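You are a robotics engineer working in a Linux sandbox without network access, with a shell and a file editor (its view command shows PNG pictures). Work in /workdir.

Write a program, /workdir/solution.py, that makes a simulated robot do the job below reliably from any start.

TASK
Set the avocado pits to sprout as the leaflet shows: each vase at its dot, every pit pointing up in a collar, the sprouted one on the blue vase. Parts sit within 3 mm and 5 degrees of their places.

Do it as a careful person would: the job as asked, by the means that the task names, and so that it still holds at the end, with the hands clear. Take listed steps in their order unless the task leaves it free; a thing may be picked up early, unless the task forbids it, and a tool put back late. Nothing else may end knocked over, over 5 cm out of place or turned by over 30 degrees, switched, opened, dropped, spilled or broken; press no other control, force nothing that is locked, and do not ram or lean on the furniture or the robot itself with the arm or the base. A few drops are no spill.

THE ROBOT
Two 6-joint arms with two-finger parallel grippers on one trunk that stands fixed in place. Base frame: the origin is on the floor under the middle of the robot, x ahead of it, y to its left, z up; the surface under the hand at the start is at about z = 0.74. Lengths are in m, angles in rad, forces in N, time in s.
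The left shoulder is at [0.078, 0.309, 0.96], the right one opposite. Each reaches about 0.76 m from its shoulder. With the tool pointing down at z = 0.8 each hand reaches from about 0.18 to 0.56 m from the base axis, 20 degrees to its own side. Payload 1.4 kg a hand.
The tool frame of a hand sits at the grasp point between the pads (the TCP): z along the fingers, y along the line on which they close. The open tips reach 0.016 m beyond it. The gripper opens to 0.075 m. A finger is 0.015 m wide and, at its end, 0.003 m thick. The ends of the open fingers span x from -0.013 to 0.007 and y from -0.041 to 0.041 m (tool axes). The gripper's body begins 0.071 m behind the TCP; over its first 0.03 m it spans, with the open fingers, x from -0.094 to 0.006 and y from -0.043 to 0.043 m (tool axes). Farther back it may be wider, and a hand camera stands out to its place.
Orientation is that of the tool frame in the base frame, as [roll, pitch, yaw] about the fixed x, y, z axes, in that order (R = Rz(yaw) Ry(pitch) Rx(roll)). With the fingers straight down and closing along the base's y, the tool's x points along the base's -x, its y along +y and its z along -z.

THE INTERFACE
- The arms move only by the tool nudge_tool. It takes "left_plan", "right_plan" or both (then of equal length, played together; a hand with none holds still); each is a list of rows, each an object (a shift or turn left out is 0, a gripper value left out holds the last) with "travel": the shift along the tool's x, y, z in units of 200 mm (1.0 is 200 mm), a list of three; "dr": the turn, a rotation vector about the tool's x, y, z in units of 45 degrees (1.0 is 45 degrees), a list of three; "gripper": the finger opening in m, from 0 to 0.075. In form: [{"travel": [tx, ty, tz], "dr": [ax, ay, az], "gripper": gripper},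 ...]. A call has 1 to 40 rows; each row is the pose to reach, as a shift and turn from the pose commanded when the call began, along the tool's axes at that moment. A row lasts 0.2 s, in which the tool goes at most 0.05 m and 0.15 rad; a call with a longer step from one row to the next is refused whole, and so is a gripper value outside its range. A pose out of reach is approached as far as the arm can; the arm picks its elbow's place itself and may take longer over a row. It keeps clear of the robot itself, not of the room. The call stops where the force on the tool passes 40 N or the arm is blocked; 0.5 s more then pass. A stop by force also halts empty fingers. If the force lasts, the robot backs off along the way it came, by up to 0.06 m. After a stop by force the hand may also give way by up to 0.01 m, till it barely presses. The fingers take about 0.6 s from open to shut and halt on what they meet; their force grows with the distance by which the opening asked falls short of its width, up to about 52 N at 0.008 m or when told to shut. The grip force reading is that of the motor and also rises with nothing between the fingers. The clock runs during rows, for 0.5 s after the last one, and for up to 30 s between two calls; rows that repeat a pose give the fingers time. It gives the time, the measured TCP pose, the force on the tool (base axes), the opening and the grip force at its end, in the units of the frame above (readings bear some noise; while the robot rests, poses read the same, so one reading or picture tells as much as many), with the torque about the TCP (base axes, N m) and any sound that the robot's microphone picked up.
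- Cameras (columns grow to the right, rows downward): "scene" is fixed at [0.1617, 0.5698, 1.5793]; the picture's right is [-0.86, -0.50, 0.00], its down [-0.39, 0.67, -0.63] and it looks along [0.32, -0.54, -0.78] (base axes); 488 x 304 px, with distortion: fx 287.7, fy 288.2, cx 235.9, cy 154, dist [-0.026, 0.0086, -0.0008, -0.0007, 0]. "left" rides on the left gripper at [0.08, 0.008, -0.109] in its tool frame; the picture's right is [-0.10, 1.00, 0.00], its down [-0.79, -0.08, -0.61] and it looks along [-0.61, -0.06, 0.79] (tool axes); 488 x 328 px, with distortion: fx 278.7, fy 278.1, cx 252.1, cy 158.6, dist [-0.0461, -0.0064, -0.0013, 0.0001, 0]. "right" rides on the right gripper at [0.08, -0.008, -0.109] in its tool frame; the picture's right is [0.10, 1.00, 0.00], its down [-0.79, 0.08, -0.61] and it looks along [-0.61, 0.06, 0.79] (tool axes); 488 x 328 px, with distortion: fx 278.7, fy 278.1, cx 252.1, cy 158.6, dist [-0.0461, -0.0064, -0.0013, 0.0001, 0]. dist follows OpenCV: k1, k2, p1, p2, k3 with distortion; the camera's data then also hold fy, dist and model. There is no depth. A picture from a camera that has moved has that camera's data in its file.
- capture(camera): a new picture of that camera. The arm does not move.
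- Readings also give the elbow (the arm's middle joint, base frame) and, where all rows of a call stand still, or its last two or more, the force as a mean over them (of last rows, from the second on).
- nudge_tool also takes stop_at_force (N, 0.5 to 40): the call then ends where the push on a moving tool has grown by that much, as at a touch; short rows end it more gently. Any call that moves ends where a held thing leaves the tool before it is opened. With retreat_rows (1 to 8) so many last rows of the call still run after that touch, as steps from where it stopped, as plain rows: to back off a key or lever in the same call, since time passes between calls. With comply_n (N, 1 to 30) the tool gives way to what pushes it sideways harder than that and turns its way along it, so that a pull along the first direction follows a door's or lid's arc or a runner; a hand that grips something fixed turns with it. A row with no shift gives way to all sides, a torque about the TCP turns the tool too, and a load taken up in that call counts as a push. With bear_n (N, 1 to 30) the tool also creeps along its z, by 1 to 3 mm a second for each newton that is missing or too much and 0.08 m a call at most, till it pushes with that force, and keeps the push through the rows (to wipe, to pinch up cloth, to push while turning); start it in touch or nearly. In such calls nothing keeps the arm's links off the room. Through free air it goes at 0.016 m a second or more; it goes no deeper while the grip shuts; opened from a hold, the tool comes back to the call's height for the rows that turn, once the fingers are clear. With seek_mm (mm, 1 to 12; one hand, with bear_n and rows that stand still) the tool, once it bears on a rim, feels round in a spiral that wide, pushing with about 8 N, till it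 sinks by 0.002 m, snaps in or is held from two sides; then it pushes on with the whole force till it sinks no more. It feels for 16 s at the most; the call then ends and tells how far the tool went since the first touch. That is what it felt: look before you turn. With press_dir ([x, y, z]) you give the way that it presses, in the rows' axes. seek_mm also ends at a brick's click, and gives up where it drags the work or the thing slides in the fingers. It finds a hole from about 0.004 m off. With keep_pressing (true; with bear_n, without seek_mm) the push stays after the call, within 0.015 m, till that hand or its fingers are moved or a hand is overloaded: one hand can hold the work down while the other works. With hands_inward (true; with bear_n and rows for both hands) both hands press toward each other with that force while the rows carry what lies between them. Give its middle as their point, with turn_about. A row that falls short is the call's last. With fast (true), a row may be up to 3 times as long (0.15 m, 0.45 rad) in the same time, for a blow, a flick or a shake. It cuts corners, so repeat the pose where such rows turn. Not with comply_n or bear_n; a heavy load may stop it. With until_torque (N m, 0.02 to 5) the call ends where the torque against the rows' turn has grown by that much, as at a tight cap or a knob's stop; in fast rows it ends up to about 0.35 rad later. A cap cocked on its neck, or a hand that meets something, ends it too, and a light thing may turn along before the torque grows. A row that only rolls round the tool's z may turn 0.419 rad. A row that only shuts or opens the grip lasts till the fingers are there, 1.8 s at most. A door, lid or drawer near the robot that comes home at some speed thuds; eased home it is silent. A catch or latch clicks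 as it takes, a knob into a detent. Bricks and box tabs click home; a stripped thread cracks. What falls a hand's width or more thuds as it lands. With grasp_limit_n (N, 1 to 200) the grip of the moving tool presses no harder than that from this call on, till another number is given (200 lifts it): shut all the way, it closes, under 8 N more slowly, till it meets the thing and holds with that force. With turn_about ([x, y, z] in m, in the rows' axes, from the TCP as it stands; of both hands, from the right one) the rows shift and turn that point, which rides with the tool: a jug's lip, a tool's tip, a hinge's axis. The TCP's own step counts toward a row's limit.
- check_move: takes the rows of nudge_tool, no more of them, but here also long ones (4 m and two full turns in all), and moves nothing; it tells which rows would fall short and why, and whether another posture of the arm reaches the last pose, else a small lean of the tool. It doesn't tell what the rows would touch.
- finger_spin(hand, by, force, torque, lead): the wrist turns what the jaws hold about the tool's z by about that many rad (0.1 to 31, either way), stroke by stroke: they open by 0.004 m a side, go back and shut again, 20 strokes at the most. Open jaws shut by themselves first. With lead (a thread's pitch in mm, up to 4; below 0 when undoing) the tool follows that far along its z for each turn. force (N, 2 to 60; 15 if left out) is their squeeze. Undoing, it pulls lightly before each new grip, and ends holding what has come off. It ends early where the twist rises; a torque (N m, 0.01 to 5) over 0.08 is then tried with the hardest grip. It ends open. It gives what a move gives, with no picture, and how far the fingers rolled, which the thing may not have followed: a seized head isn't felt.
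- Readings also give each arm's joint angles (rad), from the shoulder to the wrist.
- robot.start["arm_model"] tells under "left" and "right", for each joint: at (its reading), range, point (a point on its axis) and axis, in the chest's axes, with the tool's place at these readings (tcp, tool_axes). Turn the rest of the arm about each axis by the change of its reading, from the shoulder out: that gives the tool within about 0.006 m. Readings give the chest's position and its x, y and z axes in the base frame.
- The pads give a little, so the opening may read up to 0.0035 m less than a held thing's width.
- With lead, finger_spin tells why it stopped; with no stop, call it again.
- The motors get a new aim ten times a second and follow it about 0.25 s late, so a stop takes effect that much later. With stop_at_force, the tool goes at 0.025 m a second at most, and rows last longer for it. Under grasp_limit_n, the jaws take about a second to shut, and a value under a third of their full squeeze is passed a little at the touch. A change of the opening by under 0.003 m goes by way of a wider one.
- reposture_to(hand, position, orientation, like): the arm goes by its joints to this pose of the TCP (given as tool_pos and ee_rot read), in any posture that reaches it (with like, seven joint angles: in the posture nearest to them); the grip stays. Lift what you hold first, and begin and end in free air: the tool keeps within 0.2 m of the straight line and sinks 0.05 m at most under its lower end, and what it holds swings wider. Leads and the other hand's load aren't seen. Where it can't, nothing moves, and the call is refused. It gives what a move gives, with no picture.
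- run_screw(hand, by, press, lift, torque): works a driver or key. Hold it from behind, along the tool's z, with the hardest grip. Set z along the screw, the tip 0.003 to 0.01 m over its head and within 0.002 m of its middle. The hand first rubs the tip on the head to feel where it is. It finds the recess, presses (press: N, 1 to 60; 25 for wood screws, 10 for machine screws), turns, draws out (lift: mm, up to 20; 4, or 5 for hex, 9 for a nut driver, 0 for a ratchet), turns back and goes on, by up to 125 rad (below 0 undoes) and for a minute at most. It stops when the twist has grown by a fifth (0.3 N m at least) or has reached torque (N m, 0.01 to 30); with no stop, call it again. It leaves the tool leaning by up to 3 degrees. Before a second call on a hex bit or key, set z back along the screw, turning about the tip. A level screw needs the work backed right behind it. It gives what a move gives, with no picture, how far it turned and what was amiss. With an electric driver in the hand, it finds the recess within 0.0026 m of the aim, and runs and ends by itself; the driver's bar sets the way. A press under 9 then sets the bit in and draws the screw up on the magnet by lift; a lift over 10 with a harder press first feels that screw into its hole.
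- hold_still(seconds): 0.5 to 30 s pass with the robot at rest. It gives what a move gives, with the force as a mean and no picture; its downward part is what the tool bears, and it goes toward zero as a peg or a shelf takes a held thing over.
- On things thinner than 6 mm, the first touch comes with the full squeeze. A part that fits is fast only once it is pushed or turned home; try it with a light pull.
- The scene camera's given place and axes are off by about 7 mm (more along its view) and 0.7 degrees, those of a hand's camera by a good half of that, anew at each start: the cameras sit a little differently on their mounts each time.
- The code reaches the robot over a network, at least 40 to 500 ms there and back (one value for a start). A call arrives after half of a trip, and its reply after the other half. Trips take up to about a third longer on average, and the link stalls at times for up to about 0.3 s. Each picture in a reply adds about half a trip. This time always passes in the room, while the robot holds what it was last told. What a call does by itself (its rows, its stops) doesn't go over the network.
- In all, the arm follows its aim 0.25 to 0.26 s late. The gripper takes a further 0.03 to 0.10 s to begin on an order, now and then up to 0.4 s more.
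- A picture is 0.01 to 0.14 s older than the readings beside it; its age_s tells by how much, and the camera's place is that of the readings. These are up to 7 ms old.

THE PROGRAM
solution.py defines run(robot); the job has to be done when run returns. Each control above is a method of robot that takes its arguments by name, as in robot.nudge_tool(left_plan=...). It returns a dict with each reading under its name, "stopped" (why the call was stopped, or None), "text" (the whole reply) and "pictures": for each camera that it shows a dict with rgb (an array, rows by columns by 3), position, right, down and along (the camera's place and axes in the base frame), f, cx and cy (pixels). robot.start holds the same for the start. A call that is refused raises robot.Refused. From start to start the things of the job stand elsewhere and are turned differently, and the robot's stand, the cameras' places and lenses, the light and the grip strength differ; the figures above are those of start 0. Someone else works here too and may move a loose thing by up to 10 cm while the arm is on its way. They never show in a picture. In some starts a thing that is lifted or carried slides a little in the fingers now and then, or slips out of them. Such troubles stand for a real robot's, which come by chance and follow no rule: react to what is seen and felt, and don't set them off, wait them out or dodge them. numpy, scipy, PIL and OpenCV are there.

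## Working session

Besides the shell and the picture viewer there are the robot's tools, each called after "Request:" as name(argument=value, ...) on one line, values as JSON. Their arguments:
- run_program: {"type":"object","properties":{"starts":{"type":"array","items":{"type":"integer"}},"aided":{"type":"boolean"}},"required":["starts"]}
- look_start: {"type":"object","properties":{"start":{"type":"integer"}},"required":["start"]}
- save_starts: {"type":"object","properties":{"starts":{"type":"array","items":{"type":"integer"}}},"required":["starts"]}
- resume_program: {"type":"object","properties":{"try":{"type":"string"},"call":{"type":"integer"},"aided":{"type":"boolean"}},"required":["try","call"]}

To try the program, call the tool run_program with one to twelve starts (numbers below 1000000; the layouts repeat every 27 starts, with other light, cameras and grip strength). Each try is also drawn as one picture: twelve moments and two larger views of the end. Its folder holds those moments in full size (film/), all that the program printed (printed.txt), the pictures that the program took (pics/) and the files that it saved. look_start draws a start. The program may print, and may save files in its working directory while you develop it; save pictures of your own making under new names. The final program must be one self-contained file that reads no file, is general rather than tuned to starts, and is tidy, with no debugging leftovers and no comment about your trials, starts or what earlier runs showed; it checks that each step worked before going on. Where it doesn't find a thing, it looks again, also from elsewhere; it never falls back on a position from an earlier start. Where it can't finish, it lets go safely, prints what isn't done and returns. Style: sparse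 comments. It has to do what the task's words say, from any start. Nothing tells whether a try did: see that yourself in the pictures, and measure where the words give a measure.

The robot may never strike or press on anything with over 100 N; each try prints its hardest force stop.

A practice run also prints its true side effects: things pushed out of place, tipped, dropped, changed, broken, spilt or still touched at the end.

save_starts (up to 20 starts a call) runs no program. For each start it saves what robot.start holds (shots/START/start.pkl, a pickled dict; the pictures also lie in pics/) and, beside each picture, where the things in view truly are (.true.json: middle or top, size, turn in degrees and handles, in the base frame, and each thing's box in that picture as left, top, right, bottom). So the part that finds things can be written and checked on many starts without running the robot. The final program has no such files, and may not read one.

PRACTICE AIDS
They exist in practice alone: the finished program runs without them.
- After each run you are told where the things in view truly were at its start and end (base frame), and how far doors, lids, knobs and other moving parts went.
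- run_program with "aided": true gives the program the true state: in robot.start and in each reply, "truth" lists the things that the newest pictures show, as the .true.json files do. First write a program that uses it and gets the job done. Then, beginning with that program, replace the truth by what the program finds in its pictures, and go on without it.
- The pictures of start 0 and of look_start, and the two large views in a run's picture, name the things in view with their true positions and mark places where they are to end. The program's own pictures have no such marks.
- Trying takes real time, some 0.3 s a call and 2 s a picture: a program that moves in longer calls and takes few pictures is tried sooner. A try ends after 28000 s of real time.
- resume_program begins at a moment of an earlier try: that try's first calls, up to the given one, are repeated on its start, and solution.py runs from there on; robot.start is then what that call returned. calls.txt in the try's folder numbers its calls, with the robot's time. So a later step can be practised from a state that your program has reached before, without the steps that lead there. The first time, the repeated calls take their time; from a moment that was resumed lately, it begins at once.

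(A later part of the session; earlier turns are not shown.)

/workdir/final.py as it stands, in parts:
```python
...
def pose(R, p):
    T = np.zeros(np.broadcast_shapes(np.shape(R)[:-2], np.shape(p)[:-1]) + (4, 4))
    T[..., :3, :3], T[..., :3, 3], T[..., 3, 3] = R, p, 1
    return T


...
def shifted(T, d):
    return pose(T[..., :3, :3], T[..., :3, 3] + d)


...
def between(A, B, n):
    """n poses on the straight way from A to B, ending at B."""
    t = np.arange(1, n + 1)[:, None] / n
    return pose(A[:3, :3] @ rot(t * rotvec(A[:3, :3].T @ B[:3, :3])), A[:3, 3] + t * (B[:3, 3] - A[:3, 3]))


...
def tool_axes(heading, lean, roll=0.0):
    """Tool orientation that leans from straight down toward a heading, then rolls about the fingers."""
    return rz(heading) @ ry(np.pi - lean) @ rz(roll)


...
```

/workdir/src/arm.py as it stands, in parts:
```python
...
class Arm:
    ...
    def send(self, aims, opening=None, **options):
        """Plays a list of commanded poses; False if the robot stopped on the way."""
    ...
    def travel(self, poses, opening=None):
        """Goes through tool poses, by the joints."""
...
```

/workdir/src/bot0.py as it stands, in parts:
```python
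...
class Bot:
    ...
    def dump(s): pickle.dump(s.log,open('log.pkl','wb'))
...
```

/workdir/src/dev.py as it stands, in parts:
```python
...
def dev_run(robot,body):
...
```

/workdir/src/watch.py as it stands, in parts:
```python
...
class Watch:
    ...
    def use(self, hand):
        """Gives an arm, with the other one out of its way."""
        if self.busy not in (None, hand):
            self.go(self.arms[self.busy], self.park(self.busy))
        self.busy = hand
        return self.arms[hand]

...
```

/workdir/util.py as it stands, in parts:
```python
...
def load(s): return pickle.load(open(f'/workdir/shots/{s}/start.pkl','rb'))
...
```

```bash
cd /workdir; cat solution.py; ls runs/020*; cat util.py; cat sheet.py
```

```text
import numpy as np
def run(robot):
    def show(r): print(round(r['clock'],2),r['right_tool_pos'],np.round(r['right_joint angles'],3),r['right_contact_force'],r['right_elbow'],r['stopped'])
    def cap():
        c=robot.capture(camera='right'); p=c['pictures']['right']; print('  ',np.round(p['position'],4),p.get('age_s'),[t['centre'] for t in c['truth'] if 'sprouted' in t['name']])
    show(robot.start); print(robot.start['text'][-500:])
    for i in range(3): cap()
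    robot.capture(camera='scene')
    for i in range(2):
        show(robot.hold_still(seconds=0.5)); cap()
calls.txt
film
film.png
pics
printed.txt
solution.py
import pickle, numpy as np, cv2, json
def load(s): return pickle.load(open(f'/workdir/shots/{s}/start.pkl','rb'))
def truth(s):
    out=[]
    for c in ['scene','left','right']:
        for t in json.load(open(f'/workdir/shots/{s}/pics/000_{c}.true.json'))['things']:
            if not any(o['name']==t['name'] and o.get('centre')==t.get('centre') for o in out): out.append(t)
    return out
def save(n,im,k=1):
    if k!=1: im=cv2.resize(im,None,fx=k,fy=k,interpolation=cv2.INTER_CUBIC)
    cv2.imwrite('/workdir/v/'+n+'.png',im[...,::-1])
import sys; sys.path.insert(0,'/workdir/src')
np.set_printoptions(precision=2,suppress=True,linewidth=200)
def draw(fit_or_edges,view,k=2,im=None):
    if im is None: im=cv2.resize(np.clip(255*(view.rgb/255)**.7,0,255).astype(np.uint8),None,fx=k,fy=k,interpolation=cv2.INTER_CUBIC)
    edges=getattr(fit_or_edges,'edges',fit_or_edges); ag=getattr(fit_or_edges,'agree',None); n=0
    if not isinstance(edges,list): return im
    for e in edges:
        for u in e.uv:
            if e.view is view: cv2.circle(im,(int((u[0]+.5)*k),int((u[1]+.5)*k)),1,(0,255,0) if ag is not None and ag[n]>.5 else (255,0,255),-1)
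            n+=1
    return im
def grid(ims,c):
    ims=list(ims); ims+= [ims[0]*0]*(-len(ims)%c); return np.vstack([np.hstack(ims[i:i+c]) for i in range(0,len(ims),c)])
def log(d): return pickle.load(open(f'/workdir/runs/{d}/log.pkl','rb'))
SURV=[0,3,8,16,19,20,24,13,6,21]
def things_of(s):
    import job
    return [job.Body(job.SHAPES[n[0]] if n else job.STAND,T) if k=='Body' else getattr(job,k)(T,dict(Board=job.BOARD_SIZE,Block=job.BLOCK_SIZE,Leaflet=job.LEAFLET_SIZE)[k]) for k,n,T in s['things']]
def view_of(s,cal,slate=None):
    import job
    h=s['hand']; v=job.View(s['pic'],job.true_tool(h,cal.errors(h),s['q'],s['swing'])@cal.mounts[h]); v.pic,v.hand,v.q,v.swing,v.width=s['pic'],h,s['q'],s['swing'],s['width']
    v.hide(job.apply(job.inv(cal.mounts[h]),job.gripper_skin(v.width)))
    if slate is not None: v.balance(slate)
    return v
import sys,glob,cv2,numpy as np
fs=[]
for a in sys.argv[1:]:
    if '_' in a: d=a
    else: fs.append(f'runs/{d}/fit{int(a):03d}.jpg')
ims=[cv2.imread(f) for f in fs]
c=2 if len(ims)<=4 else 3
k=.75 if c==2 else .6
ims=[cv2.resize(i,None,fx=k,fy=k,interpolation=cv2.INTER_AREA) for i in ims]
ims+=[ims[0]*0]*(-len(ims)%c)
cv2.imwrite('v/sheet.png',np.vstack([np.hstack(ims[i:i+c]) for i in range(0,len(ims),c)]))
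```

```bash
cd /workdir; tail -3 runs/019_start3/calls.txt | cut -c1-200; wc -l runs/019_start3/calls.txt; sed -n 395,447p runs/019_start3/full.txt | cut -c1-230
```

```text
625 968.9 s nudge_tool
626 968.9 s capture
627 976.0 s nudge_tool
627 runs/019_start3/calls.txt

 ('green', 2) pit left cost 2.3 h 0.019 lean 47 direct t 761
    track pit [(58, 0.79, 0.77, 6.4)] [-0.59  0.34  0.6 ]
[175]    track pit [(74, 0.94, 0.57, 5.9)] [ 0.3  -0.59 -0.23]
[176]    at [-0.62  0.47 -0.18] [ 0.8 -0.7 -0.2]
    shut 0.0334 [0.38 0.03 0.59]
    in hand [(80, 0.94, [-0.1, -0.1, 0.1, 0.3, 0.1, 0.9]), (81, 0.94, [-0.0, -0.7, -0.0, 0.2, 0.1, 1.1])] 0.0334
[177]    in hand [(81, 0.89, [0.0, -0.1, -0.0, 0.3, 0.1, 1.0]), (81, 0.9, [0.0, -0.3, -0.0, 0.1, 0.1, 1.2])] 0.0334
[178]    under 160 0.72 [0.1  0.16 0.   0.04 0.53 0.07]
[179]      lower [-0.78 -1.06  6.37] [ 0.  -0.7  0.5] lag 0.7
      lower [ 0.22 -1.02  0.72] [ 0.5 -0.4  0.8] lag 0.7
      lower [ 0.11 -0.15 -1.41] [-3.8  2.1 -0.6] lag -0.5
    in hand [(81, 0.95, [0.0, -0.1, -0.0, 0.4, 0.2, 0.9]), (81, 0.95, [0.0, 0.1, -0.0, 0.2, 0.1, 1.2])] 0.0334
[180]    under 135 0.64 [ 0.05  0.22  0.    0.05  0.11 -0.36]
[181]      lower [-0.1   1.48  5.65] [ 2.3 -0.8  0.1] lag -2.0
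      lower [-0.06  0.39  2.09] [1.  0.4 0.8] lag -0.1
      lower [ 0.03  0.12 -0.25] [-0.9 -0.4  0.3] lag -0.1
    in hand [(57, 0.86, [0.1, -0.0, -0.0, 0.6, 0.2, 0.7]), (58, 0.85, [-0.0, 0.4, 0.0, 0.4, 0.2, 0.9])] 0.0334
[182]    under 128 0.73 [ 0.08  0.44  0.    0.37  0.41 -0.21]
[183]      lower [0.23 0.31 2.37] [-0.8 -0.3 -0.1] lag 0.4
      lower [ 0.84 -0.47  1.22] [-0.1  0.1  0.7] lag 1.3
      lower [ 1.9  -1.04  0.95] [ 1.7 -0.6  2.2] lag 2.5
      lower [ 0.64 -0.68  0.73] [-1.7  1.5  0.3] lag 3.2
  down [ 0.64 -0.68  0.73] [('plain', [0.592, 0.083, 0.881], 2), ('white', [0.593, 0.083, 0.857], 0)]
    track pit [(165, 0.85, 0.77, 4.0)] [0.25 1.37 1.01]
[184]  check False [-3.74  1.39 57.16] [1.7  0.83 1.06] [('plain', [0.592, 0.084, 0.878], 4), ('white', [0.592, 0.084, 0.857], 0)]

 ('green', 2) pit left cost 2.0 h 0.019 lean 44 direct t 804
    track pit [(58, 0.74, 0.82, 2.5)] [-1.33  1.33  0.46]
[187]    track pit [(73, 0.91, 0.63, 2.3)] [ 0.17 -0.42 -0.87]
[188]    at [ 0.22 -0.38 -0.08] [-0.9  0.4 -0.7]
    shut 0.0339 [ 1.34  0.39 -0.38]
    in hand [(85, 0.94, [-0.1, -0.1, 0.0, -0.0, 0.2, 0.8]), (84, 0.95, [-0.1, 0.7, 0.0, -0.3, 0.2, 1.2])] 0.0339
[189]    in hand [(85, 0.91, [-0.2, -0.1, 0.2, -0.0, 0.2, 0.8]), (84, 0.91, [-0.2, 0.1, 0.1, -0.1, 0.2, 1.1])] 0.0339
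[190]    under 155 0.68 [ 0.11  0.24  0.    0.06  2.11 -0.38]
[191]      lower [-1.22 -2.37  7.76] [-0.1  0.3  0.1] lag 0.9
      lower [1.07 0.99 1.24] [ 0.8 -1.2  0.3] lag 0.9
      lower [-0.4   0.03 -3.71] [-3.5  1.1 -1.1] lag -2.4
    in hand [(86, 0.97, [-0.1, -0.1, 0.1, 0.1, 0.2, 0.7]), (85, 0.97, [-0.2, 1.0, 0.1, -0.1, 0.2, 1.0])] 0.0339
[192]    under 135 0.74 [ 0.03  0.26  0.    0.36  1.87 -0.37]
[193]      lower [ 0.89 -0.56  8.35] [-0.5  0.3 -0.2] lag 1.1
      lower [0.42 0.83 2.  ] [-1.   1.  -0.9] lag 0.5
      lower [-0.67 -0.02  0.56] [-0.3  0.9 -0.3] lag 1.2
      lower [-0.97  0.   -0.98] [-1.6  1.3 -0.3] lag 0.3
    in hand [(59, 0.93, [-0.1, 0.0, 0.1, 0.3, 0.2, 0.5]), (58, 0.93, [-0.2, 1.5, 0.2, 0.0, 0.2, 0.9])] 0.0339
[194]    under 129 0.74 [0.07 0.11 0.   1.14 2.02 0.14]
[195]      lower [0.1  0.26 1.08] [-0.3  0.1 -0.8] lag 0.9
      lower [ 1.98 -0.34  1.59] [0.1 0.  1.1] lag 2.0
      lower [ 1.53 -0.41  0.52] [-3.6  2.5  1.5] lag 3.2
      lower [ 1.7  -0.48  0.61] [1.1 0.1 3.2] lag 3.8
  down [ 1.7  -0.48  0.61] [('plain', [0.591, 0.084, 0.88], 2), ('white', [0.593, 0.084, 0.857], 0)]
    track pit [(159, 0.86, 0.75, 6.5)] [-0.86  1.84  0.56]
[196]  check False [-6.44  0.87 56.93] [1.64 1.5  0.71] [('plain', [0.591, 0.085, 0.878], 7), ('white', [0.592, 0.085, 0.857], 0)]
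```

```bash
cd /workdir; python sheet.py 019_start3 186 187 188 190 192 194; ls runs/019_start3/fit19*
```

```text
runs/019_start3/fit190.jpg
runs/019_start3/fit191.jpg
runs/019_start3/fit192.jpg
runs/019_start3/fit193.jpg
runs/019_start3/fit194.jpg
runs/019_start3/fit195.jpg
runs/019_start3/fit196.jpg
runs/019_start3/fit197.jpg
runs/019_start3/fit198.jpg
runs/019_start3/fit199.jpg
```

View /workdir/v/sheet.png

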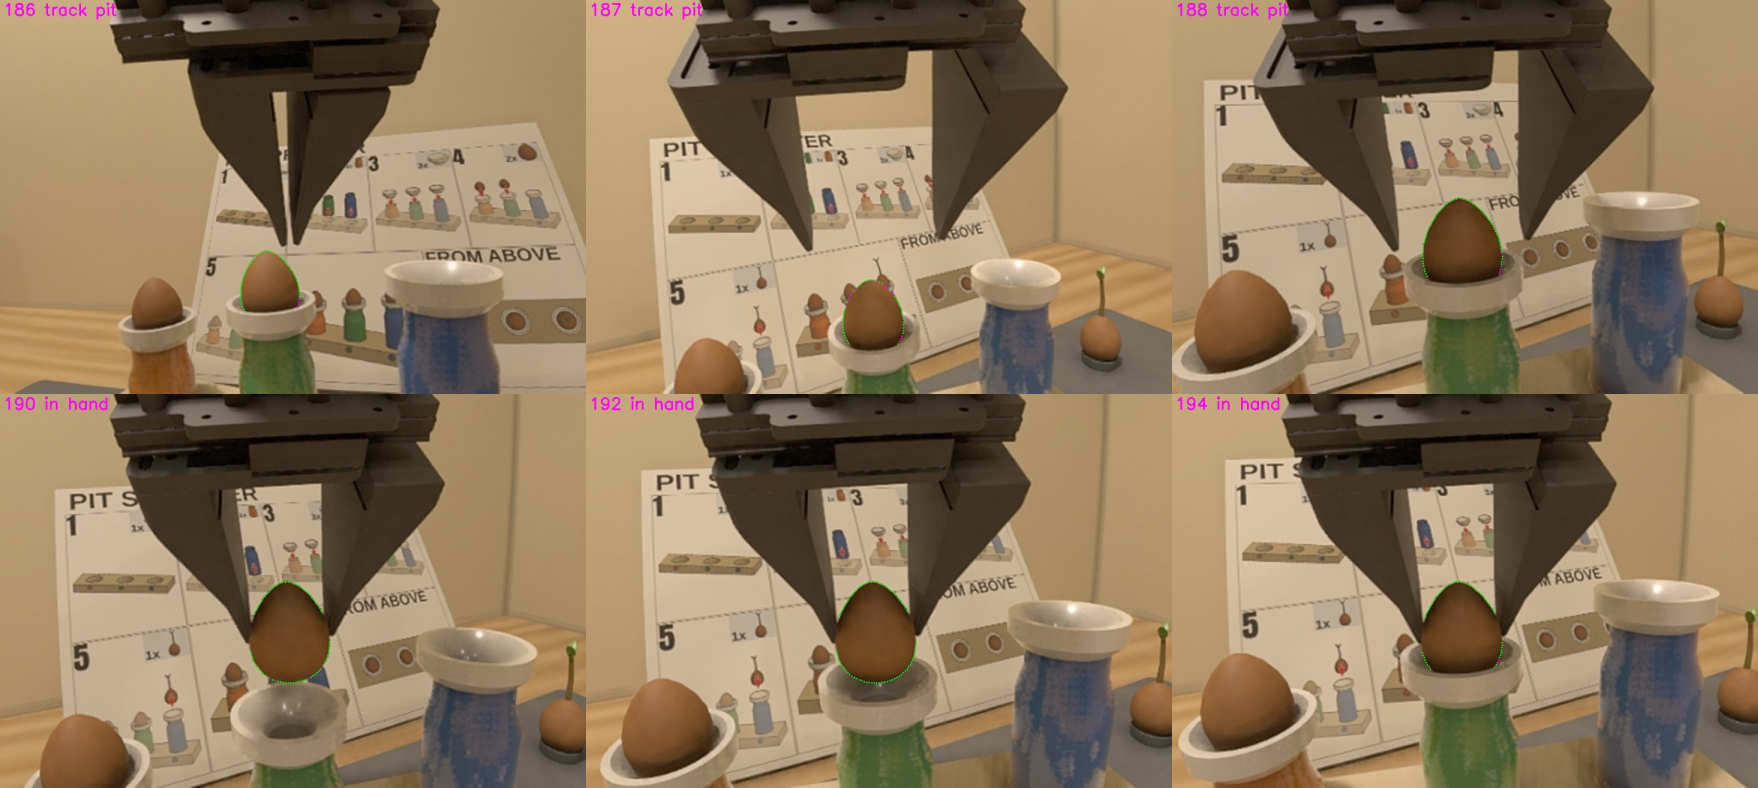

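```bash
cd /workdir; cat > t10.py <<'E'
from util import *
import matplotlib; matplotlib.use('Agg')
E
python -c "import matplotlib" 2>&1; cat > t10.py <<'E'
from util import *
from job import *
for run in ['019_start3','019_start21','019_start24','019_start0']:
    tr=pickle.load(open(f'runs/{run}/trace.pkl','rb'))
    for hand in HANDS:
        t=[x for x in tr if x[0]==hand]
        C=np.array([x[1] for x in t]); Q=np.array([x[2] for x in t]); st=np.array([x[4] for x in t])
        lag=(Q-C)*1e3; dq=np.diff(Q,axis=0,prepend=Q[:1])*1e3
        print(run,hand,len(t))
        for j in range(6):
            s=''
            for lo,hi in [(-1e9,-50),(-50,-5),(-5,-.8),(-.3,.3),(.8,5),(5,50),(50,1e9)]:
                m=(dq[:,j]>lo)&(dq[:,j]<hi)&~st
                s+=' %5.1f±%3.1f(%3d)'%(np.median(lag[m,j]),1.48*np.median(abs(lag[m,j]-np.median(lag[m,j]))),m.sum()) if m.sum() else ' '*15
            print('  ',j,s)
E
python t10.py
```

```text
Traceback (most recent call last):
  File "<string>", line 1, in <module>
    import matplotlib
ModuleNotFoundError: No module named 'matplotlib'
019_start3 left 389
   0   -0.3±0.9( 27)  -1.6±1.9( 36)  -1.1±1.6( 77)  -1.4±1.3( 68)  -1.7±1.8( 77)  -2.1±1.6( 37)  -2.4±1.7( 34)
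   1    2.0±4.1( 51)   3.7±5.2( 28)  -0.1±4.7( 43)   0.7±2.8( 28)   0.2±3.0( 64)  -0.6±3.9(108)  -0.0±5.5( 44)
   2   -2.5±7.3( 59)  -4.7±8.2( 56)  -3.2±6.9( 30)  -2.9±2.4( 13)  -2.9±8.0( 46)  -4.9±7.0(110)  -4.4±5.6( 52)
   3    6.6±8.6( 52)   9.6±5.4(136)   5.4±6.9( 47)   5.6±3.0(  9)  10.7±9.3( 24)   5.3±7.4( 42)   3.6±6.8( 65)
   4    2.0±3.1( 22)  -0.1±3.3( 38)   0.0±3.9( 64)  -1.2±2.4( 61)  -0.7±3.4( 68)  -1.1±3.2( 46)  -3.3±3.4( 36)
   5    1.6±2.0( 26)  -0.9±2.0( 29)   0.1±3.1( 67)  -1.4±2.5( 73)  -1.3±2.2( 63)  -1.4±3.3( 39)  -4.6±3.3( 35)
019_start3 right 64
   0    1.5±1.8( 12)  -0.2±1.7(  5)   0.2±2.1(  8)   0.5±0.7( 13)  -0.8±2.5( 12)   2.0±0.7(  2)  -1.8±1.8( 11)
   1    1.2±2.8( 11)   4.7±0.9(  2)   5.0±5.8(  7)   1.1±3.0(  9)  -4.1±1.0(  4)   0.9±3.1( 15)  -0.3±3.7( 14)
   2   -1.0±4.8( 14)  -1.6±5.8(  9)  -2.0±1.3(  5)  -2.6±1.7(  4)  -3.1±1.7(  6)  -2.8±6.9( 12)  -2.1±3.5( 11)
   3    3.3±4.1( 12)   7.0±6.9( 17)   0.8±3.4(  3)   3.9±2.8(  7)  -5.1±13.4(  4)   2.2±2.0(  2)  -2.4±4.9( 15)
   4    2.3±1.3( 10)   0.0±2.5(  4)   0.3±2.4(  7)   0.6±2.8( 12)   1.5±1.5(  4)  -0.3±2.7(  9)  -1.3±2.0( 11)
   5    3.8±1.9(  8)  -2.3±0.3(  3)   0.3±1.8(  5)  -2.4±3.5( 12)  -2.0±3.3( 10)  -3.2±3.2(  9)  -2.8±2.2( 12)
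019_start21 left 343
   0    2.8±2.9( 55)   1.5±3.0( 20)   1.2±2.5( 75)   0.4±2.2( 29)   0.9±2.2( 78)   0.1±1.8( 16)   1.3±3.9( 40)
   1    0.7±3.5( 50)  -2.2±3.6( 23)  -1.3±4.2( 31)  -2.2±4.3( 25)  -4.3±3.7( 60)  -3.9±3.4( 86)  -2.8±4.3( 48)
   2    2.7±5.8( 63)   3.5±6.4( 43)   3.2±6.3( 26)   2.6±4.6( 18)   1.7±4.4( 41)   3.0±6.5( 91)  -1.6±4.5( 44)
   3    2.4±5.3( 48)   2.4±7.8(122)   1.3±5.1( 25)  -2.4±10.4( 18)  -0.7±7.1( 23)  -4.7±9.5( 28)  -2.7±6.2( 72)
   4    5.9±3.7( 31)   2.5±3.1( 31)   2.3±2.6( 59)   2.1±4.7( 52)   0.2±2.7( 45)  -0.9±3.3( 27)  -1.8±3.4( 49)
   5    5.8±4.1( 37)   3.6±2.1( 23)   3.7±3.0( 45)   2.7±3.9( 70)   1.2±2.9( 51)   4.3±2.5( 19)   2.0±3.7( 51)
019_start21 right 101
   0    1.2±1.6( 22)   1.6±2.3( 11)   1.6±1.5( 13)   2.1±1.1(  7)   1.8±1.9( 10)   1.8±1.5( 11)   1.6±1.7( 23)
   1    1.3±3.4( 23)  -1.3±2.3(  3)  -1.7±2.8(  7)  -0.2±5.1( 11)  -1.6±2.2( 13)  -0.9±3.8( 12)  -1.7±4.6( 30)
   2    1.5±6.2( 30)   3.0±1.1(  6)   0.8±4.4(  9)  -1.5±2.0(  4)  -1.5±5.3(  6)  -1.3±7.5( 19)   0.4±4.7( 23)
   3    4.8±6.0( 22)   3.6±8.8( 29)  -1.5±14.0(  3)   3.4±1.9(  4)   2.7±0.0(  1)  -1.3±7.3( 10)   0.0±4.1( 29)
   4    1.7±2.1( 15)   0.6±3.4( 14)   0.2±2.4( 10)   2.5±3.8(  9)  -0.6±5.1( 13)   1.5±3.0(  9)  -1.2±3.0( 25)
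   5    2.7±3.5( 17)   3.0±2.3(  4)   0.6±1.7( 11)  -0.3±2.6(  8)  -1.8±2.9( 14)  -3.3±1.6(  7)  -3.8±2.2( 27)
019_start24 left 235
   0   -0.6±1.7( 39)  -0.9±0.7( 15)  -0.3±2.1( 46)  -0.6±1.4( 32)  -0.5±1.1( 45)  -0.9±0.9( 18)  -0.4±1.8( 28)
   1   -0.8±4.5( 47)  -1.8±4.7(  8)  -0.4±4.7( 13)   0.7±2.2( 26)  -1.7±3.4( 31)  -1.3±2.8( 53)  -4.3±3.2( 41)
   2    4.9±7.0( 48)   3.7±5.0( 31)   3.1±5.2( 17)   4.1±4.6(  8)   0.4±3.6( 26)   3.8±6.0( 54)   2.9±4.8( 37)
   3    0.9±5.8( 37)   3.1±8.7( 75)   0.2±11.4( 13)  -4.5±5.3(  8)  -4.1±7.6( 16)  -4.2±6.1( 25)  -6.1±5.1( 54)
   4    0.5±2.2( 20)  -0.2±2.9( 17)  -0.5±3.0( 39)  -2.2±4.7( 33)  -2.2±3.4( 39)  -2.8±3.5( 29)  -1.8±2.9( 35)
   5    1.1±2.9( 26)   0.4±2.2(  9)   0.5±2.2( 36)   0.7±2.6( 38)  -0.4±3.2( 38)  -0.9±2.7( 19)  -3.2±2.4( 34)
019_start24 right 76
   0   -1.7±1.8( 20)  -3.0±1.3(  4)  -4.1±1.8(  6)  -2.2±1.2(  7)  -3.4±1.4( 10)  -4.2±0.9(  2)  -3.2±1.6( 22)
   1    4.1±4.3( 17)   4.4±4.0(  2)   6.5±1.7(  6)   7.7±4.3(  4)   5.0±2.0(  7)   8.8±4.6( 14)   2.2±3.3( 25)
   2    0.2±5.7( 26)  -6.1±6.0(  7)  -3.4±5.8(  6)  -7.6±1.5(  3)  -6.1±2.5(  7)  -4.1±5.4(  8)   2.2±4.1( 16)
   3    0.4±5.6( 19)   4.1±6.7( 14)  -0.4±3.2(  6)   0.2±3.7(  6)   2.9±6.2(  2)   0.5±8.0(  7)  -7.1±5.5( 22)
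   4    3.9±2.3( 19)   0.7±2.6(  4)  -0.7±3.4(  6)   0.4±3.1( 11)   0.6±3.4(  5)  -0.2±1.5(  8)  -1.5±2.3( 20)
   5    3.1±3.8( 16)  -1.2±0.3(  4)  -2.0±0.8(  6)  -1.2±1.1( 10)  -0.6±3.8(  8)   1.6±6.8( 10)  -1.9±2.3( 19)
019_start0 left 122
   0    0.8±1.0( 19)   1.0±1.1( 11)   0.2±1.9( 21)   0.7±1.7( 22)   0.0±1.1( 19)   0.7±1.9( 10)  -0.5±2.3( 13)
   1    0.6±3.0( 21)   4.3±5.8( 11)   1.0±1.5(  9)  -0.2±4.0( 11)  -1.7±2.9( 14)  -1.1±3.5( 31)  -0.0±6.0( 20)
   2   -1.8±8.8( 25)  -0.4±4.8( 25)  -5.4±3.0(  7)  -0.4±4.5(  7)  -1.6±3.1( 10)  -1.0±7.2( 23)  -2.2±5.3( 22)
   3    6.0±5.5( 23)   8.9±13.0( 35)   6.0±6.3(  7)   2.9±7.6(  6)   1.9±3.1(  6)   4.1±10.1( 18)  -1.0±4.2( 24)
   4    1.2±2.6( 11)   2.5±2.5(  7)   0.8±4.0( 22)   0.8±2.5( 21)  -0.9±2.3( 20)  -0.1±3.3( 11)  -0.3±1.9( 15)
   5    2.5±2.0( 11)   1.1±3.0(  8)   2.0±2.4( 16)   0.1±3.2( 27)  -2.3±2.3( 19)  -2.4±3.1(  5)  -2.1±2.6( 21)
019_start0 right 170
   0    0.1±2.7( 21)  -1.2±0.9(  7)  -0.6±2.4( 38)  -0.3±1.7( 35)  -0.1±2.2( 30)  -0.1±2.6(  9)  -1.0±1.9( 19)
   1   -2.2±6.2( 30)   1.5±2.8(  8)  -1.8±2.8( 14)  -5.3±5.1( 22)  -5.5±8.1( 19)  -5.1±5.1( 39)  -3.0±4.8( 27)
   2    2.1±5.3( 31)   2.8±6.1( 30)   4.3±5.0( 24)   9.3±0.0(  8)   2.7±7.1( 16)   2.8±5.4( 25)   1.5±7.4( 28)
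   3    4.8±9.9( 26)   1.7±7.8( 47)   3.3±14.5( 10)  -4.2±2.0( 11)  -1.9±8.8( 16)  -4.3±12.6( 21)  -2.6±5.1( 29)
   4    1.3±1.7( 14)  -0.3±2.5( 13)  -0.1±3.3( 22)  -0.2±3.5( 41)  -0.5±3.7( 34)  -0.6±2.4( 10)  -1.2±2.4( 14)
   5    1.9±2.3( 14)  -1.0±3.3( 11)  -2.2±3.1( 20)  -0.7±2.6( 55)  -1.4±2.0( 24)  -1.9±1.3( 11)  -1.3±2.2( 19)
```

```bash
cd /workdir; cat > t10.py <<'E'
from util import *
from job import *
run='019_start3'
tr=pickle.load(open(f'runs/{run}/trace.pkl','rb'))
t=[x for x in tr if x[0]=='left'][-75:-30]
pc=pq=None
np.set_printoptions(precision=1,suppress=True,linewidth=200,formatter={'float':lambda v:'%6.1f'%v})
for h,c,q,n,st,o in t:
    if pc is not None: print(n,(c-pc)*1e3,(q-pq)*1e3,(q-c)*1e3,'S' if st else '',*o.values())
    pc,pq=c,q
E
python t10.py
```

```text
2 [   1.1    7.7   -4.2   -5.9   -0.3    3.7] [   2.0    9.1   -9.8    0.7   -0.0   -0.0] [  -0.3   -3.3   -0.7    9.5   -0.4   -5.3]  12
2 [  -4.8   -1.0    7.3   -8.7   -0.3    3.8] [  -3.7   -2.0    7.2  -17.7    0.3    5.4] [   0.7   -4.3   -0.7    0.4    0.2   -3.6]  12
2 [  -1.0    0.9    0.1    9.1   -0.6   -1.7] [  -1.4    6.7  -11.5   13.8   -3.4   -2.0] [   0.3    1.4  -12.3    5.1   -2.6   -4.0]  12
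2 [   0.4   -5.7   11.4   -4.6    2.8    0.4] [   0.0   -4.3   10.0  -11.7    0.1    0.6] [  -0.0    2.8  -13.6   -2.0   -5.3   -3.7]  12
3 [   0.0    0.0    0.0    0.0    0.0    0.0] [   1.4   -0.7    5.4    3.1    5.9    3.5] [   1.3    2.0   -8.2    1.1    0.5   -0.2] 
10 [ -11.8 -198.7   83.6  117.0   -6.5   -8.2] [ -15.0 -198.6   90.5  118.4   -3.9   -7.6] [  -1.8    2.2   -1.3    2.5    3.2    0.4]  15
13 [ 242.3   17.9  140.0 -132.9  756.5  784.1] [ 241.8   15.9  142.1 -132.9  751.7  782.2] [  -2.3    0.1    0.7    2.5   -1.7   -1.6] 
26 [-451.3   55.6  -98.3   67.0 -1347.9 -1380.6] [-449.9   59.0 -116.0   84.4 -1345.6 -1383.9] [  -0.9    3.5  -17.0   19.9    0.6   -4.9] 
8 [ 169.1   38.6 -275.8  286.8  427.8  319.3] [ 164.5   33.5 -257.8  266.4  416.9  315.2] [  -5.5   -1.6    1.1   -0.6  -10.3   -8.9] 
10 [  37.7  154.9  -24.2 -144.2   40.5   30.1] [  37.9  156.7  -30.1 -131.5   42.1   34.0] [  -5.3    0.2   -4.8   12.1   -8.8   -5.0]  15
2 [   0.9   21.4  -31.5   20.7   -1.8   -2.8] [   3.4   17.7  -27.1   14.7    2.1    1.0] [  -2.8   -3.6   -0.3    6.1   -4.8   -1.1]  15
2 [  -6.3    3.7   -4.3    5.8   -3.8   -3.9] [  -6.5    2.0   -1.0    0.8   -0.7   -2.6] [  -3.0   -5.2    3.0    1.1   -1.7    0.1]  15
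2 [   0.2    1.8   -3.4    5.1   -3.1   -1.3] [   2.2   -0.6    2.5   -0.6    0.7    0.1] [  -1.0   -7.6    8.9   -4.6    2.2    1.5]  15
2 [   0.2    2.4   -6.0    5.7   -3.9   -1.4] [   0.6    8.8  -23.1   21.2   -1.8   -5.5] [  -0.5   -1.2   -8.2   10.9    4.2   -2.6]  15
3 [   0.0    0.0    0.0    0.0    0.0    0.0] [   0.0    0.0    0.0    0.0    0.0    0.0] [  -0.5   -1.2   -8.2   10.9    4.2   -2.6]  15
7 [  -0.0    5.9 -189.4  183.5   -0.0   -0.0] [   0.5   11.0 -194.5  187.0    0.9    1.6] [   0.0    3.9  -13.3   14.4    5.1   -1.0] 
12 [  36.3  164.8 -283.6  189.3  229.7  391.2] [  36.2  186.2 -330.0  210.4  225.3  387.5] [  -0.1   25.3  -59.7   35.5    0.7   -4.8] 
2 [   3.8  -40.6  102.4  -63.4   -0.7    8.9] [   2.3  -55.2  140.5  -78.4   -1.2    9.9] [  -1.5   10.7  -21.5   20.5    0.2   -3.8]  12
2 [   1.3   -6.3   35.9  -38.1    0.5   -1.1] [   0.0  -14.0   54.0  -50.0    0.0    2.0] [  -2.8    3.0   -3.5    8.6   -0.3   -0.7]  12
2 [   1.0   -1.6   26.7  -24.2    1.5   -4.0] [   3.0    3.0   12.0  -16.0    3.0   -7.0] [  -0.8    7.6  -18.1   16.9    1.2   -3.6]  12
2 [  -5.9   -7.8   38.0  -28.4   -1.6    3.0] [  -5.2   -5.2   35.7  -27.5   -0.5    3.5] [  -0.2   10.2  -20.4   17.7    2.3   -3.1]  12
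2 [  -0.7   -4.8   15.4  -11.8   -1.1   -0.6] [  -1.2   -1.0   11.2  -10.1    1.4    0.7] [  -0.7   13.9  -24.6   19.4    4.7   -1.9]  12
2 [   5.2  -10.2   30.3  -30.9    2.6   -3.1] [   3.1   -9.9   30.0  -30.7   -3.6   -1.9] [  -2.8   14.2  -24.9   19.7   -1.5   -0.7]  12
2 [   2.0   -1.5    9.0   -7.8    6.1   -1.3] [   2.4   -7.8   21.1  -20.7    4.7   -0.2] [  -2.5    7.8  -12.9    6.7   -2.9    0.4]  12
2 [  -0.3    5.9  -11.2   12.6    1.4   -1.0] [   0.0    5.0  -16.0   19.0   -2.0    0.0] [  -2.2    6.9  -17.7   13.1   -6.2    1.4]  12
2 [  -0.3    1.2    4.3   -6.2    3.4   -1.0] [   0.0   -2.0    9.0  -10.0    6.0   -2.0] [  -1.8    3.7  -13.0    9.3   -3.6    0.4]  12
2 [  -0.3    3.0   -4.4    3.6   -2.6    1.0] [   1.3   -0.1    0.8   -0.4    1.7    0.9] [  -0.2    0.7   -7.8    5.3    0.7    0.3]  12
3 [   0.0    0.0    0.0    0.0    0.0    0.0] [  -1.3    0.2    3.1   -1.3   -1.0   -0.7] [  -1.6    0.8   -4.7    4.0   -0.3   -0.4] 
11 [   3.4 -152.2   10.1  143.0    1.0    1.8] [   1.0 -159.4   31.3  126.6    0.8    0.4] [  -3.9   -6.4   16.5  -12.4   -0.5   -1.7]  15
12 [ 202.5 -235.0  659.9 -567.7  647.4  644.2] [ 206.1 -227.8  640.9 -553.2  645.1  646.5] [  -0.3    0.9   -2.5    2.1   -2.8    0.6] 
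26 [-447.7   49.2  -87.4   58.4 -1336.1 -1377.3] [-446.5   46.9  -98.6   77.1 -1323.6 -1378.3] [   0.9   -1.4  -13.7   20.8    9.7   -0.5] 
13 [ 276.7 -131.9   86.8  -73.7  793.4  832.4] [ 272.4 -125.9   96.6  -90.8  780.0  827.1] [  -3.4    4.6   -4.0    3.7   -3.7   -5.7] 
10 [ -12.2  206.9 -122.2  -78.2    1.9   -7.6] [ -10.7  200.8 -117.5  -79.7    5.0   -1.8] [  -1.8   -1.5    0.7    2.2   -0.6    0.0]  15
2 [  -4.1   27.5  -38.3   35.5   -9.5   -3.5] [  -3.3   28.2  -45.5   36.7   -9.0   -3.2] [  -1.1   -0.8   -6.5    3.4   -0.1    0.3]  15
2 [  -0.7   -0.7    7.3   -1.2   -0.5   -0.3] [  -0.0   -1.3   13.2   -3.0   -0.1   -1.9] [  -0.4   -1.5   -0.5    1.6    0.2   -1.2]  15
2 [  -0.7    0.6   -5.9    1.7   -0.4    1.5] [  -2.0    1.3   -9.2    4.0    0.1   -0.1] [  -1.7   -0.8   -3.8    3.9    0.7   -2.9]  15
2 [   5.2   -0.7    3.2   -2.2   -0.5    1.7] [   3.2   -0.4    2.6   -1.8   -5.1    2.1] [  -3.7   -0.5   -4.4    4.3   -4.0   -2.5]  15
3 [   0.0    0.0    0.0    0.0    0.0    0.0] [   1.7    0.4    0.1   -0.8    2.1   -0.9] [  -2.0   -0.0   -4.3    3.5   -1.9   -3.4]  15
7 [   0.3  -29.3 -130.9  160.3    0.2    0.2] [  -1.5  -25.1 -125.4  156.5   -0.0    0.7] [  -3.8    4.1    1.2   -0.3   -2.1   -3.0] 
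4 [ -34.2   35.8  -18.7   13.3 -121.0 -129.3] [ -33.3   32.1  -24.3   19.1 -116.9 -125.8] [  -2.9    0.3   -4.4    5.5    1.9    0.5] 
3 [   9.9    4.2   16.7  -21.2    2.3    0.0] [  10.9    6.8   11.2  -13.5    0.9    0.5] [  -1.9    2.9  -10.0   13.2    0.6    1.0]  12
2 [  -5.0    1.0   24.4  -30.1    1.3   -0.5] [  -4.9    0.2   30.8  -35.5    1.1   -2.5] [  -1.8    2.1   -3.5    7.8    0.3   -1.0]  12
2 [   0.5    8.3   10.3  -20.0   -2.2    4.8] [   1.3    8.5    4.5  -14.9   -0.2   -0.5] [  -1.0    2.2   -9.4   13.0    2.3   -6.3]  12
2 [   0.6    3.2   18.4  -21.0   -2.0    5.3] [  -1.8    1.2   21.9  -26.2   -7.5    2.7] [  -3.4    0.2   -5.8    7.8   -3.2   -9.0]  12
```

```bash
cd /workdir; cat > solution.py <<'E'
import sys
sys.path.insert(0,'/workdir/src')
from dev import *
def run(robot):
    def body(job):
        np.set_printoptions(precision=1,suppress=True,linewidth=200,formatter={'float':lambda v:'%5.1f'%v})
        arm=job.arms['left']
        T0=pose(tool_axes(-0.3,0.6),[0.55,0.12,0.98])
        arm.travel([T0]); T0=arm.aim; out=[]
        rng=np.random.default_rng(1)
        for k in range(48):
            n=[1,3,8][k%3]
            T=shifted(T0,[0,0,-0.004*(k//3%4)]+rng.normal(0,.0005,3)) if k%12 else shifted(T0,[0,0,0])
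            T=shifted(T0,np.array([0,0,-0.003*(k%8)])+rng.normal(0,.0005,3))
            arm.send([*between(arm.aim,T,n),T]); L=[(arm.read-T)[:3,3]*1e3]
            for m in (1,1,3,8):
                arm.send([T]*m); L.append((arm.read-T)[:3,3]*1e3)
            print(n,*L); out.append((n,L))
        pickle.dump(out,open('out.pkl','wb'))
    dev_run(robot,body)
E
```

```text
(no output)
```

Request:
run_program(starts=[3])

```text
start 3: the program ran to its end; ended at 320 s after 241 calls; force stops 0; side effects: none; picture: runs/021_start3/film.png
truly, at the start (base frame, m): stone vase block middle [0.591, 0.084, 0.767], turned -101.0 degrees; orange sprouting vase middle [0.482, 0.449, 0.764], turned 7.0 degrees; white pit collar middle [0.384, 0.161, 0.765], turned 50.0 degrees; plain avocado pit middle [0.445, -0.16, 0.781], turned -90.0 degrees; green sprouting vase middle [0.501, 0.312, 0.797], turned 55.0 degrees; white pit collar middle [0.471, 0.043, 0.765], turned 169.0 degrees; plain avocado pit middle [0.525, -0.225, 0.781], turned -90.0 degrees; blue sprouting vase middle [0.757, 0.346, 0.764], turned -91.0 degrees; white pit collar middle [0.437, -0.078, 0.765], turned -143.0 degrees; sprouted avocado pit middle [0.606, -0.16, 0.801], turned -90.0 degrees; short slate board middle [0.525, 0.05, 0.751], turned -90.0 degrees
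truly, at the end (base frame, m): stone vase block middle [0.591, 0.084, 0.767], turned -101.0 degrees; orange sprouting vase middle [0.482, 0.449, 0.764], turned 7.0 degrees; white pit collar middle [0.384, 0.161, 0.765], turned 50.0 degrees; plain avocado pit middle [0.445, -0.16, 0.781], turned -90.0 degrees; green sprouting vase middle [0.501, 0.312, 0.797], turned 55.0 degrees; white pit collar middle [0.471, 0.043, 0.765], turned 169.0 degrees; plain avocado pit middle [0.525, -0.225, 0.781], turned -90.0 degrees; blue sprouting vase middle [0.757, 0.346, 0.764], turned -91.0 degrees; white pit collar middle [0.437, -0.078, 0.765], turned -143.0 degrees; sprouted avocado pit middle [0.606, -0.16, 0.801], turned -90.0 degrees; short slate board middle [0.525, 0.05, 0.751], turned -90.0 degrees; sprouter leaflet middle [0.807, 0.017, 0.873], turned -89.0 degrees
cpu 1 pics 0 done None trouble 0 8 [ -1.5   0.4   1.4] [ -1.5   0.4   1.3] [ -1.5   0.4   1.3
```

```bash
cd /workdir; head -30 runs/021_start3/full.txt; python - <<'E'
import pickle,numpy as np
o=pickle.load(open('/workdir/runs/021_start3/out.pkl','rb'))
np.set_printoptions(precision=2,suppress=True)
for n in (1,3,8):
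    L=np.array([l for m,l in o if m==n]); print(n,'sd by wait',*L.std(0))
print(np.array([l for m,l in o]).mean(0))
E
```

```text
1 [ -1.1  -0.7  -0.1] [ -1.1  -0.7  -0.1] [ -1.1  -0.7  -0.1] [ -1.0  -0.7  -0.1] [ -1.0  -0.7  -0.1]
3 [ -0.5  -0.8   0.4] [ -0.5  -0.8   0.3] [ -0.5  -0.8   0.3] [ -0.5  -0.8   0.3] [ -0.5  -0.8   0.3]
8 [ -0.8  -0.6   0.2] [ -0.9  -0.6   0.1] [ -0.9  -0.6   0.1] [ -0.9  -0.6   0.1] [ -0.9  -0.5   0.0]
1 [ -1.3   0.2  -1.2] [ -1.3   0.2  -1.2] [ -1.3   0.2  -1.2] [ -1.3   0.3  -1.2] [ -1.3   0.3  -1.2]
3 [ -0.4   0.6  -1.2] [ -0.4   0.6  -1.2] [ -0.4   0.6  -1.2] [ -0.5   0.6  -1.2] [ -0.5   0.6  -1.2]
8 [ -0.6   0.1   1.3] [ -0.6   0.1   1.3] [ -0.6   0.1   1.3] [ -0.6   0.1   1.3] [ -0.6   0.1   1.2]
1 [ -0.0  -0.1   0.9] [ -0.0  -0.1   0.8] [ -0.0  -0.1   0.8] [ -0.0  -0.1   0.8] [ -0.0   0.0   0.8]
3 [ -0.4   1.3  -1.3] [ -0.4   1.2  -1.0] [ -0.4   1.2  -1.0] [ -0.3   1.3  -0.9] [ -0.3   1.3  -0.8]
8 [  0.8   0.2   2.9] [  0.8   0.2   2.9] [  0.8   0.2   2.9] [  0.8   0.2   2.9] [  0.9   0.3   2.9]
1 [  0.1   0.2   2.4] [  0.1   0.2   2.3] [ -0.0   0.2   2.3] [ -0.0   0.2   2.2] [ -0.0   0.2   2.1]
3 [ -0.2  -0.1  -0.1] [ -0.3  -0.1  -0.1] [ -0.3  -0.1  -0.1] [ -0.3  -0.0  -0.1] [ -0.3  -0.0  -0.1]
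8 [ -0.6  -0.5  -0.3] [ -0.6  -0.5  -0.3] [ -0.6  -0.5  -0.3] [ -0.6  -0.5  -0.3] [ -0.6  -0.4  -0.3]
1 [ -0.4  -0.1  -0.1] [ -0.5  -0.0  -0.2] [ -0.5  -0.0  -0.2] [ -0.5  -0.0  -0.2] [ -0.5  -0.0  -0.2]
3 [ -0.7   0.5  -0.1] [ -0.7   0.5  -0.1] [ -0.7   0.5  -0.1] [ -0.7   0.6  -0.2] [ -0.7   0.6  -0.2]
8 [ -0.8   0.1   0.2] [ -0.8   0.1   0.2] [ -0.8   0.1   0.2] [ -0.8   0.1   0.1] [ -0.9   0.1   0.1]
1 [ -0.6  -0.1  -1.2] [ -0.6  -0.1  -1.2] [ -0.6  -0.1  -1.2] [ -0.6  -0.1  -1.2] [ -0.6  -0.1  -1.2]
3 [  0.2   0.1  -0.2] [  0.2   0.1  -0.2] [  0.2   0.1  -0.2] [  0.2   0.1  -0.1] [  0.3   0.1   0.0]
8 [  0.3  -0.3   1.0] [  0.3  -0.4   1.1] [  0.3  -0.4   1.1] [  0.3  -0.4   1.1] [  0.3  -0.4   1.1]
1 [ -0.8   0.7  -0.1] [ -0.8   0.7  -0.1] [ -0.8   0.7  -0.1] [ -0.8   0.7  -0.1] [ -0.9   0.7  -0.1]
3 [ -1.2  -0.2  -0.0] [ -1.3  -0.2  -0.0] [ -1.3  -0.3  -0.0] [ -1.3  -0.3  -0.0] [ -1.3  -0.2  -0.0]
8 [ -1.0   0.0   0.9] [ -1.0   0.0   1.0] [ -1.0   0.0   1.0] [ -1.0   0.0   1.0] [ -1.0   0.0   1.1]
1 [ -0.7  -0.1   0.2] [ -0.7  -0.1   0.2] [ -0.7  -0.1   0.2] [ -0.7   0.0   0.2] [ -0.7   0.0   0.2]
3 [ -0.4   0.5   0.3] [ -0.2   0.4   1.1] [ -0.2   0.4   1.1] [ -0.2   0.3   1.2] [ -0.1   0.3   1.3]
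8 [ -1.4   0.3  -1.1] [ -1.4   0.3  -1.1] [ -1.4   0.3  -1.1] [ -1.5   0.3  -1.1] [ -1.5   0.3  -1.1]
1 [  0.7   1.0   2.1] [  0.7   0.9   2.0] [  0.7   0.9   2.0] [  0.7   0.9   2.0] [  0.7   0.9   1.9]
3 [ -0.6   0.4   0.1] [ -1.1   0.6  -0.2] [ -1.1   0.6  -0.2] [ -1.1   0.7  -0.2] [ -1.1   0.7  -0.1]
8 [ -1.3  -0.2  -1.0] [ -1.3  -0.2  -1.0] [ -1.3  -0.2  -1.0] [ -1.3  -0.2  -0.9] [ -1.4  -0.2  -0.9]
1 [ -1.1   0.0  -0.6] [ -1.2   0.0  -0.7] [ -1.2   0.0  -0.7] [ -1.2   0.0  -0.7] [ -1.2   0.0  -0.7]
3 [ -1.1  -0.1   0.7] [ -1.1  -0.1   0.7] [ -1.1  -0.1   0.7] [ -1.1  -0.0   0.7] [ -1.1  -0.0   0.7]
8 [ -1.3   0.3   0.2] [ -1.3   0.3   0.2] [ -1.3   0.3   0.2] [ -1.4   0.3   0.2] [ -1.4   0.3   0.2]
1 sd by wait [0.65 0.51 1.14] [0.65 0.5  1.09] [0.64 0.49 1.09] [0.64 0.49 1.06] [0.66 0.49 1.03]
3 sd by wait [0.4  0.55 0.62] [0.43 0.55 0.64] [0.44 0.55 0.63] [0.44 0.58 0.63] [0.47 0.58 0.62]
8 sd by wait [0.67 0.32 1.  ] [0.68 0.32 1.01] [0.68 0.32 1.01] [0.7  0.31 0.99] [0.71 0.3  0.99]
[[-0.61  0.02  0.25]
 [-0.63  0.02  0.26]
 [-0.63  0.02  0.26]
 [-0.65  0.03  0.26]
 [-0.64  0.05  0.25]]
```

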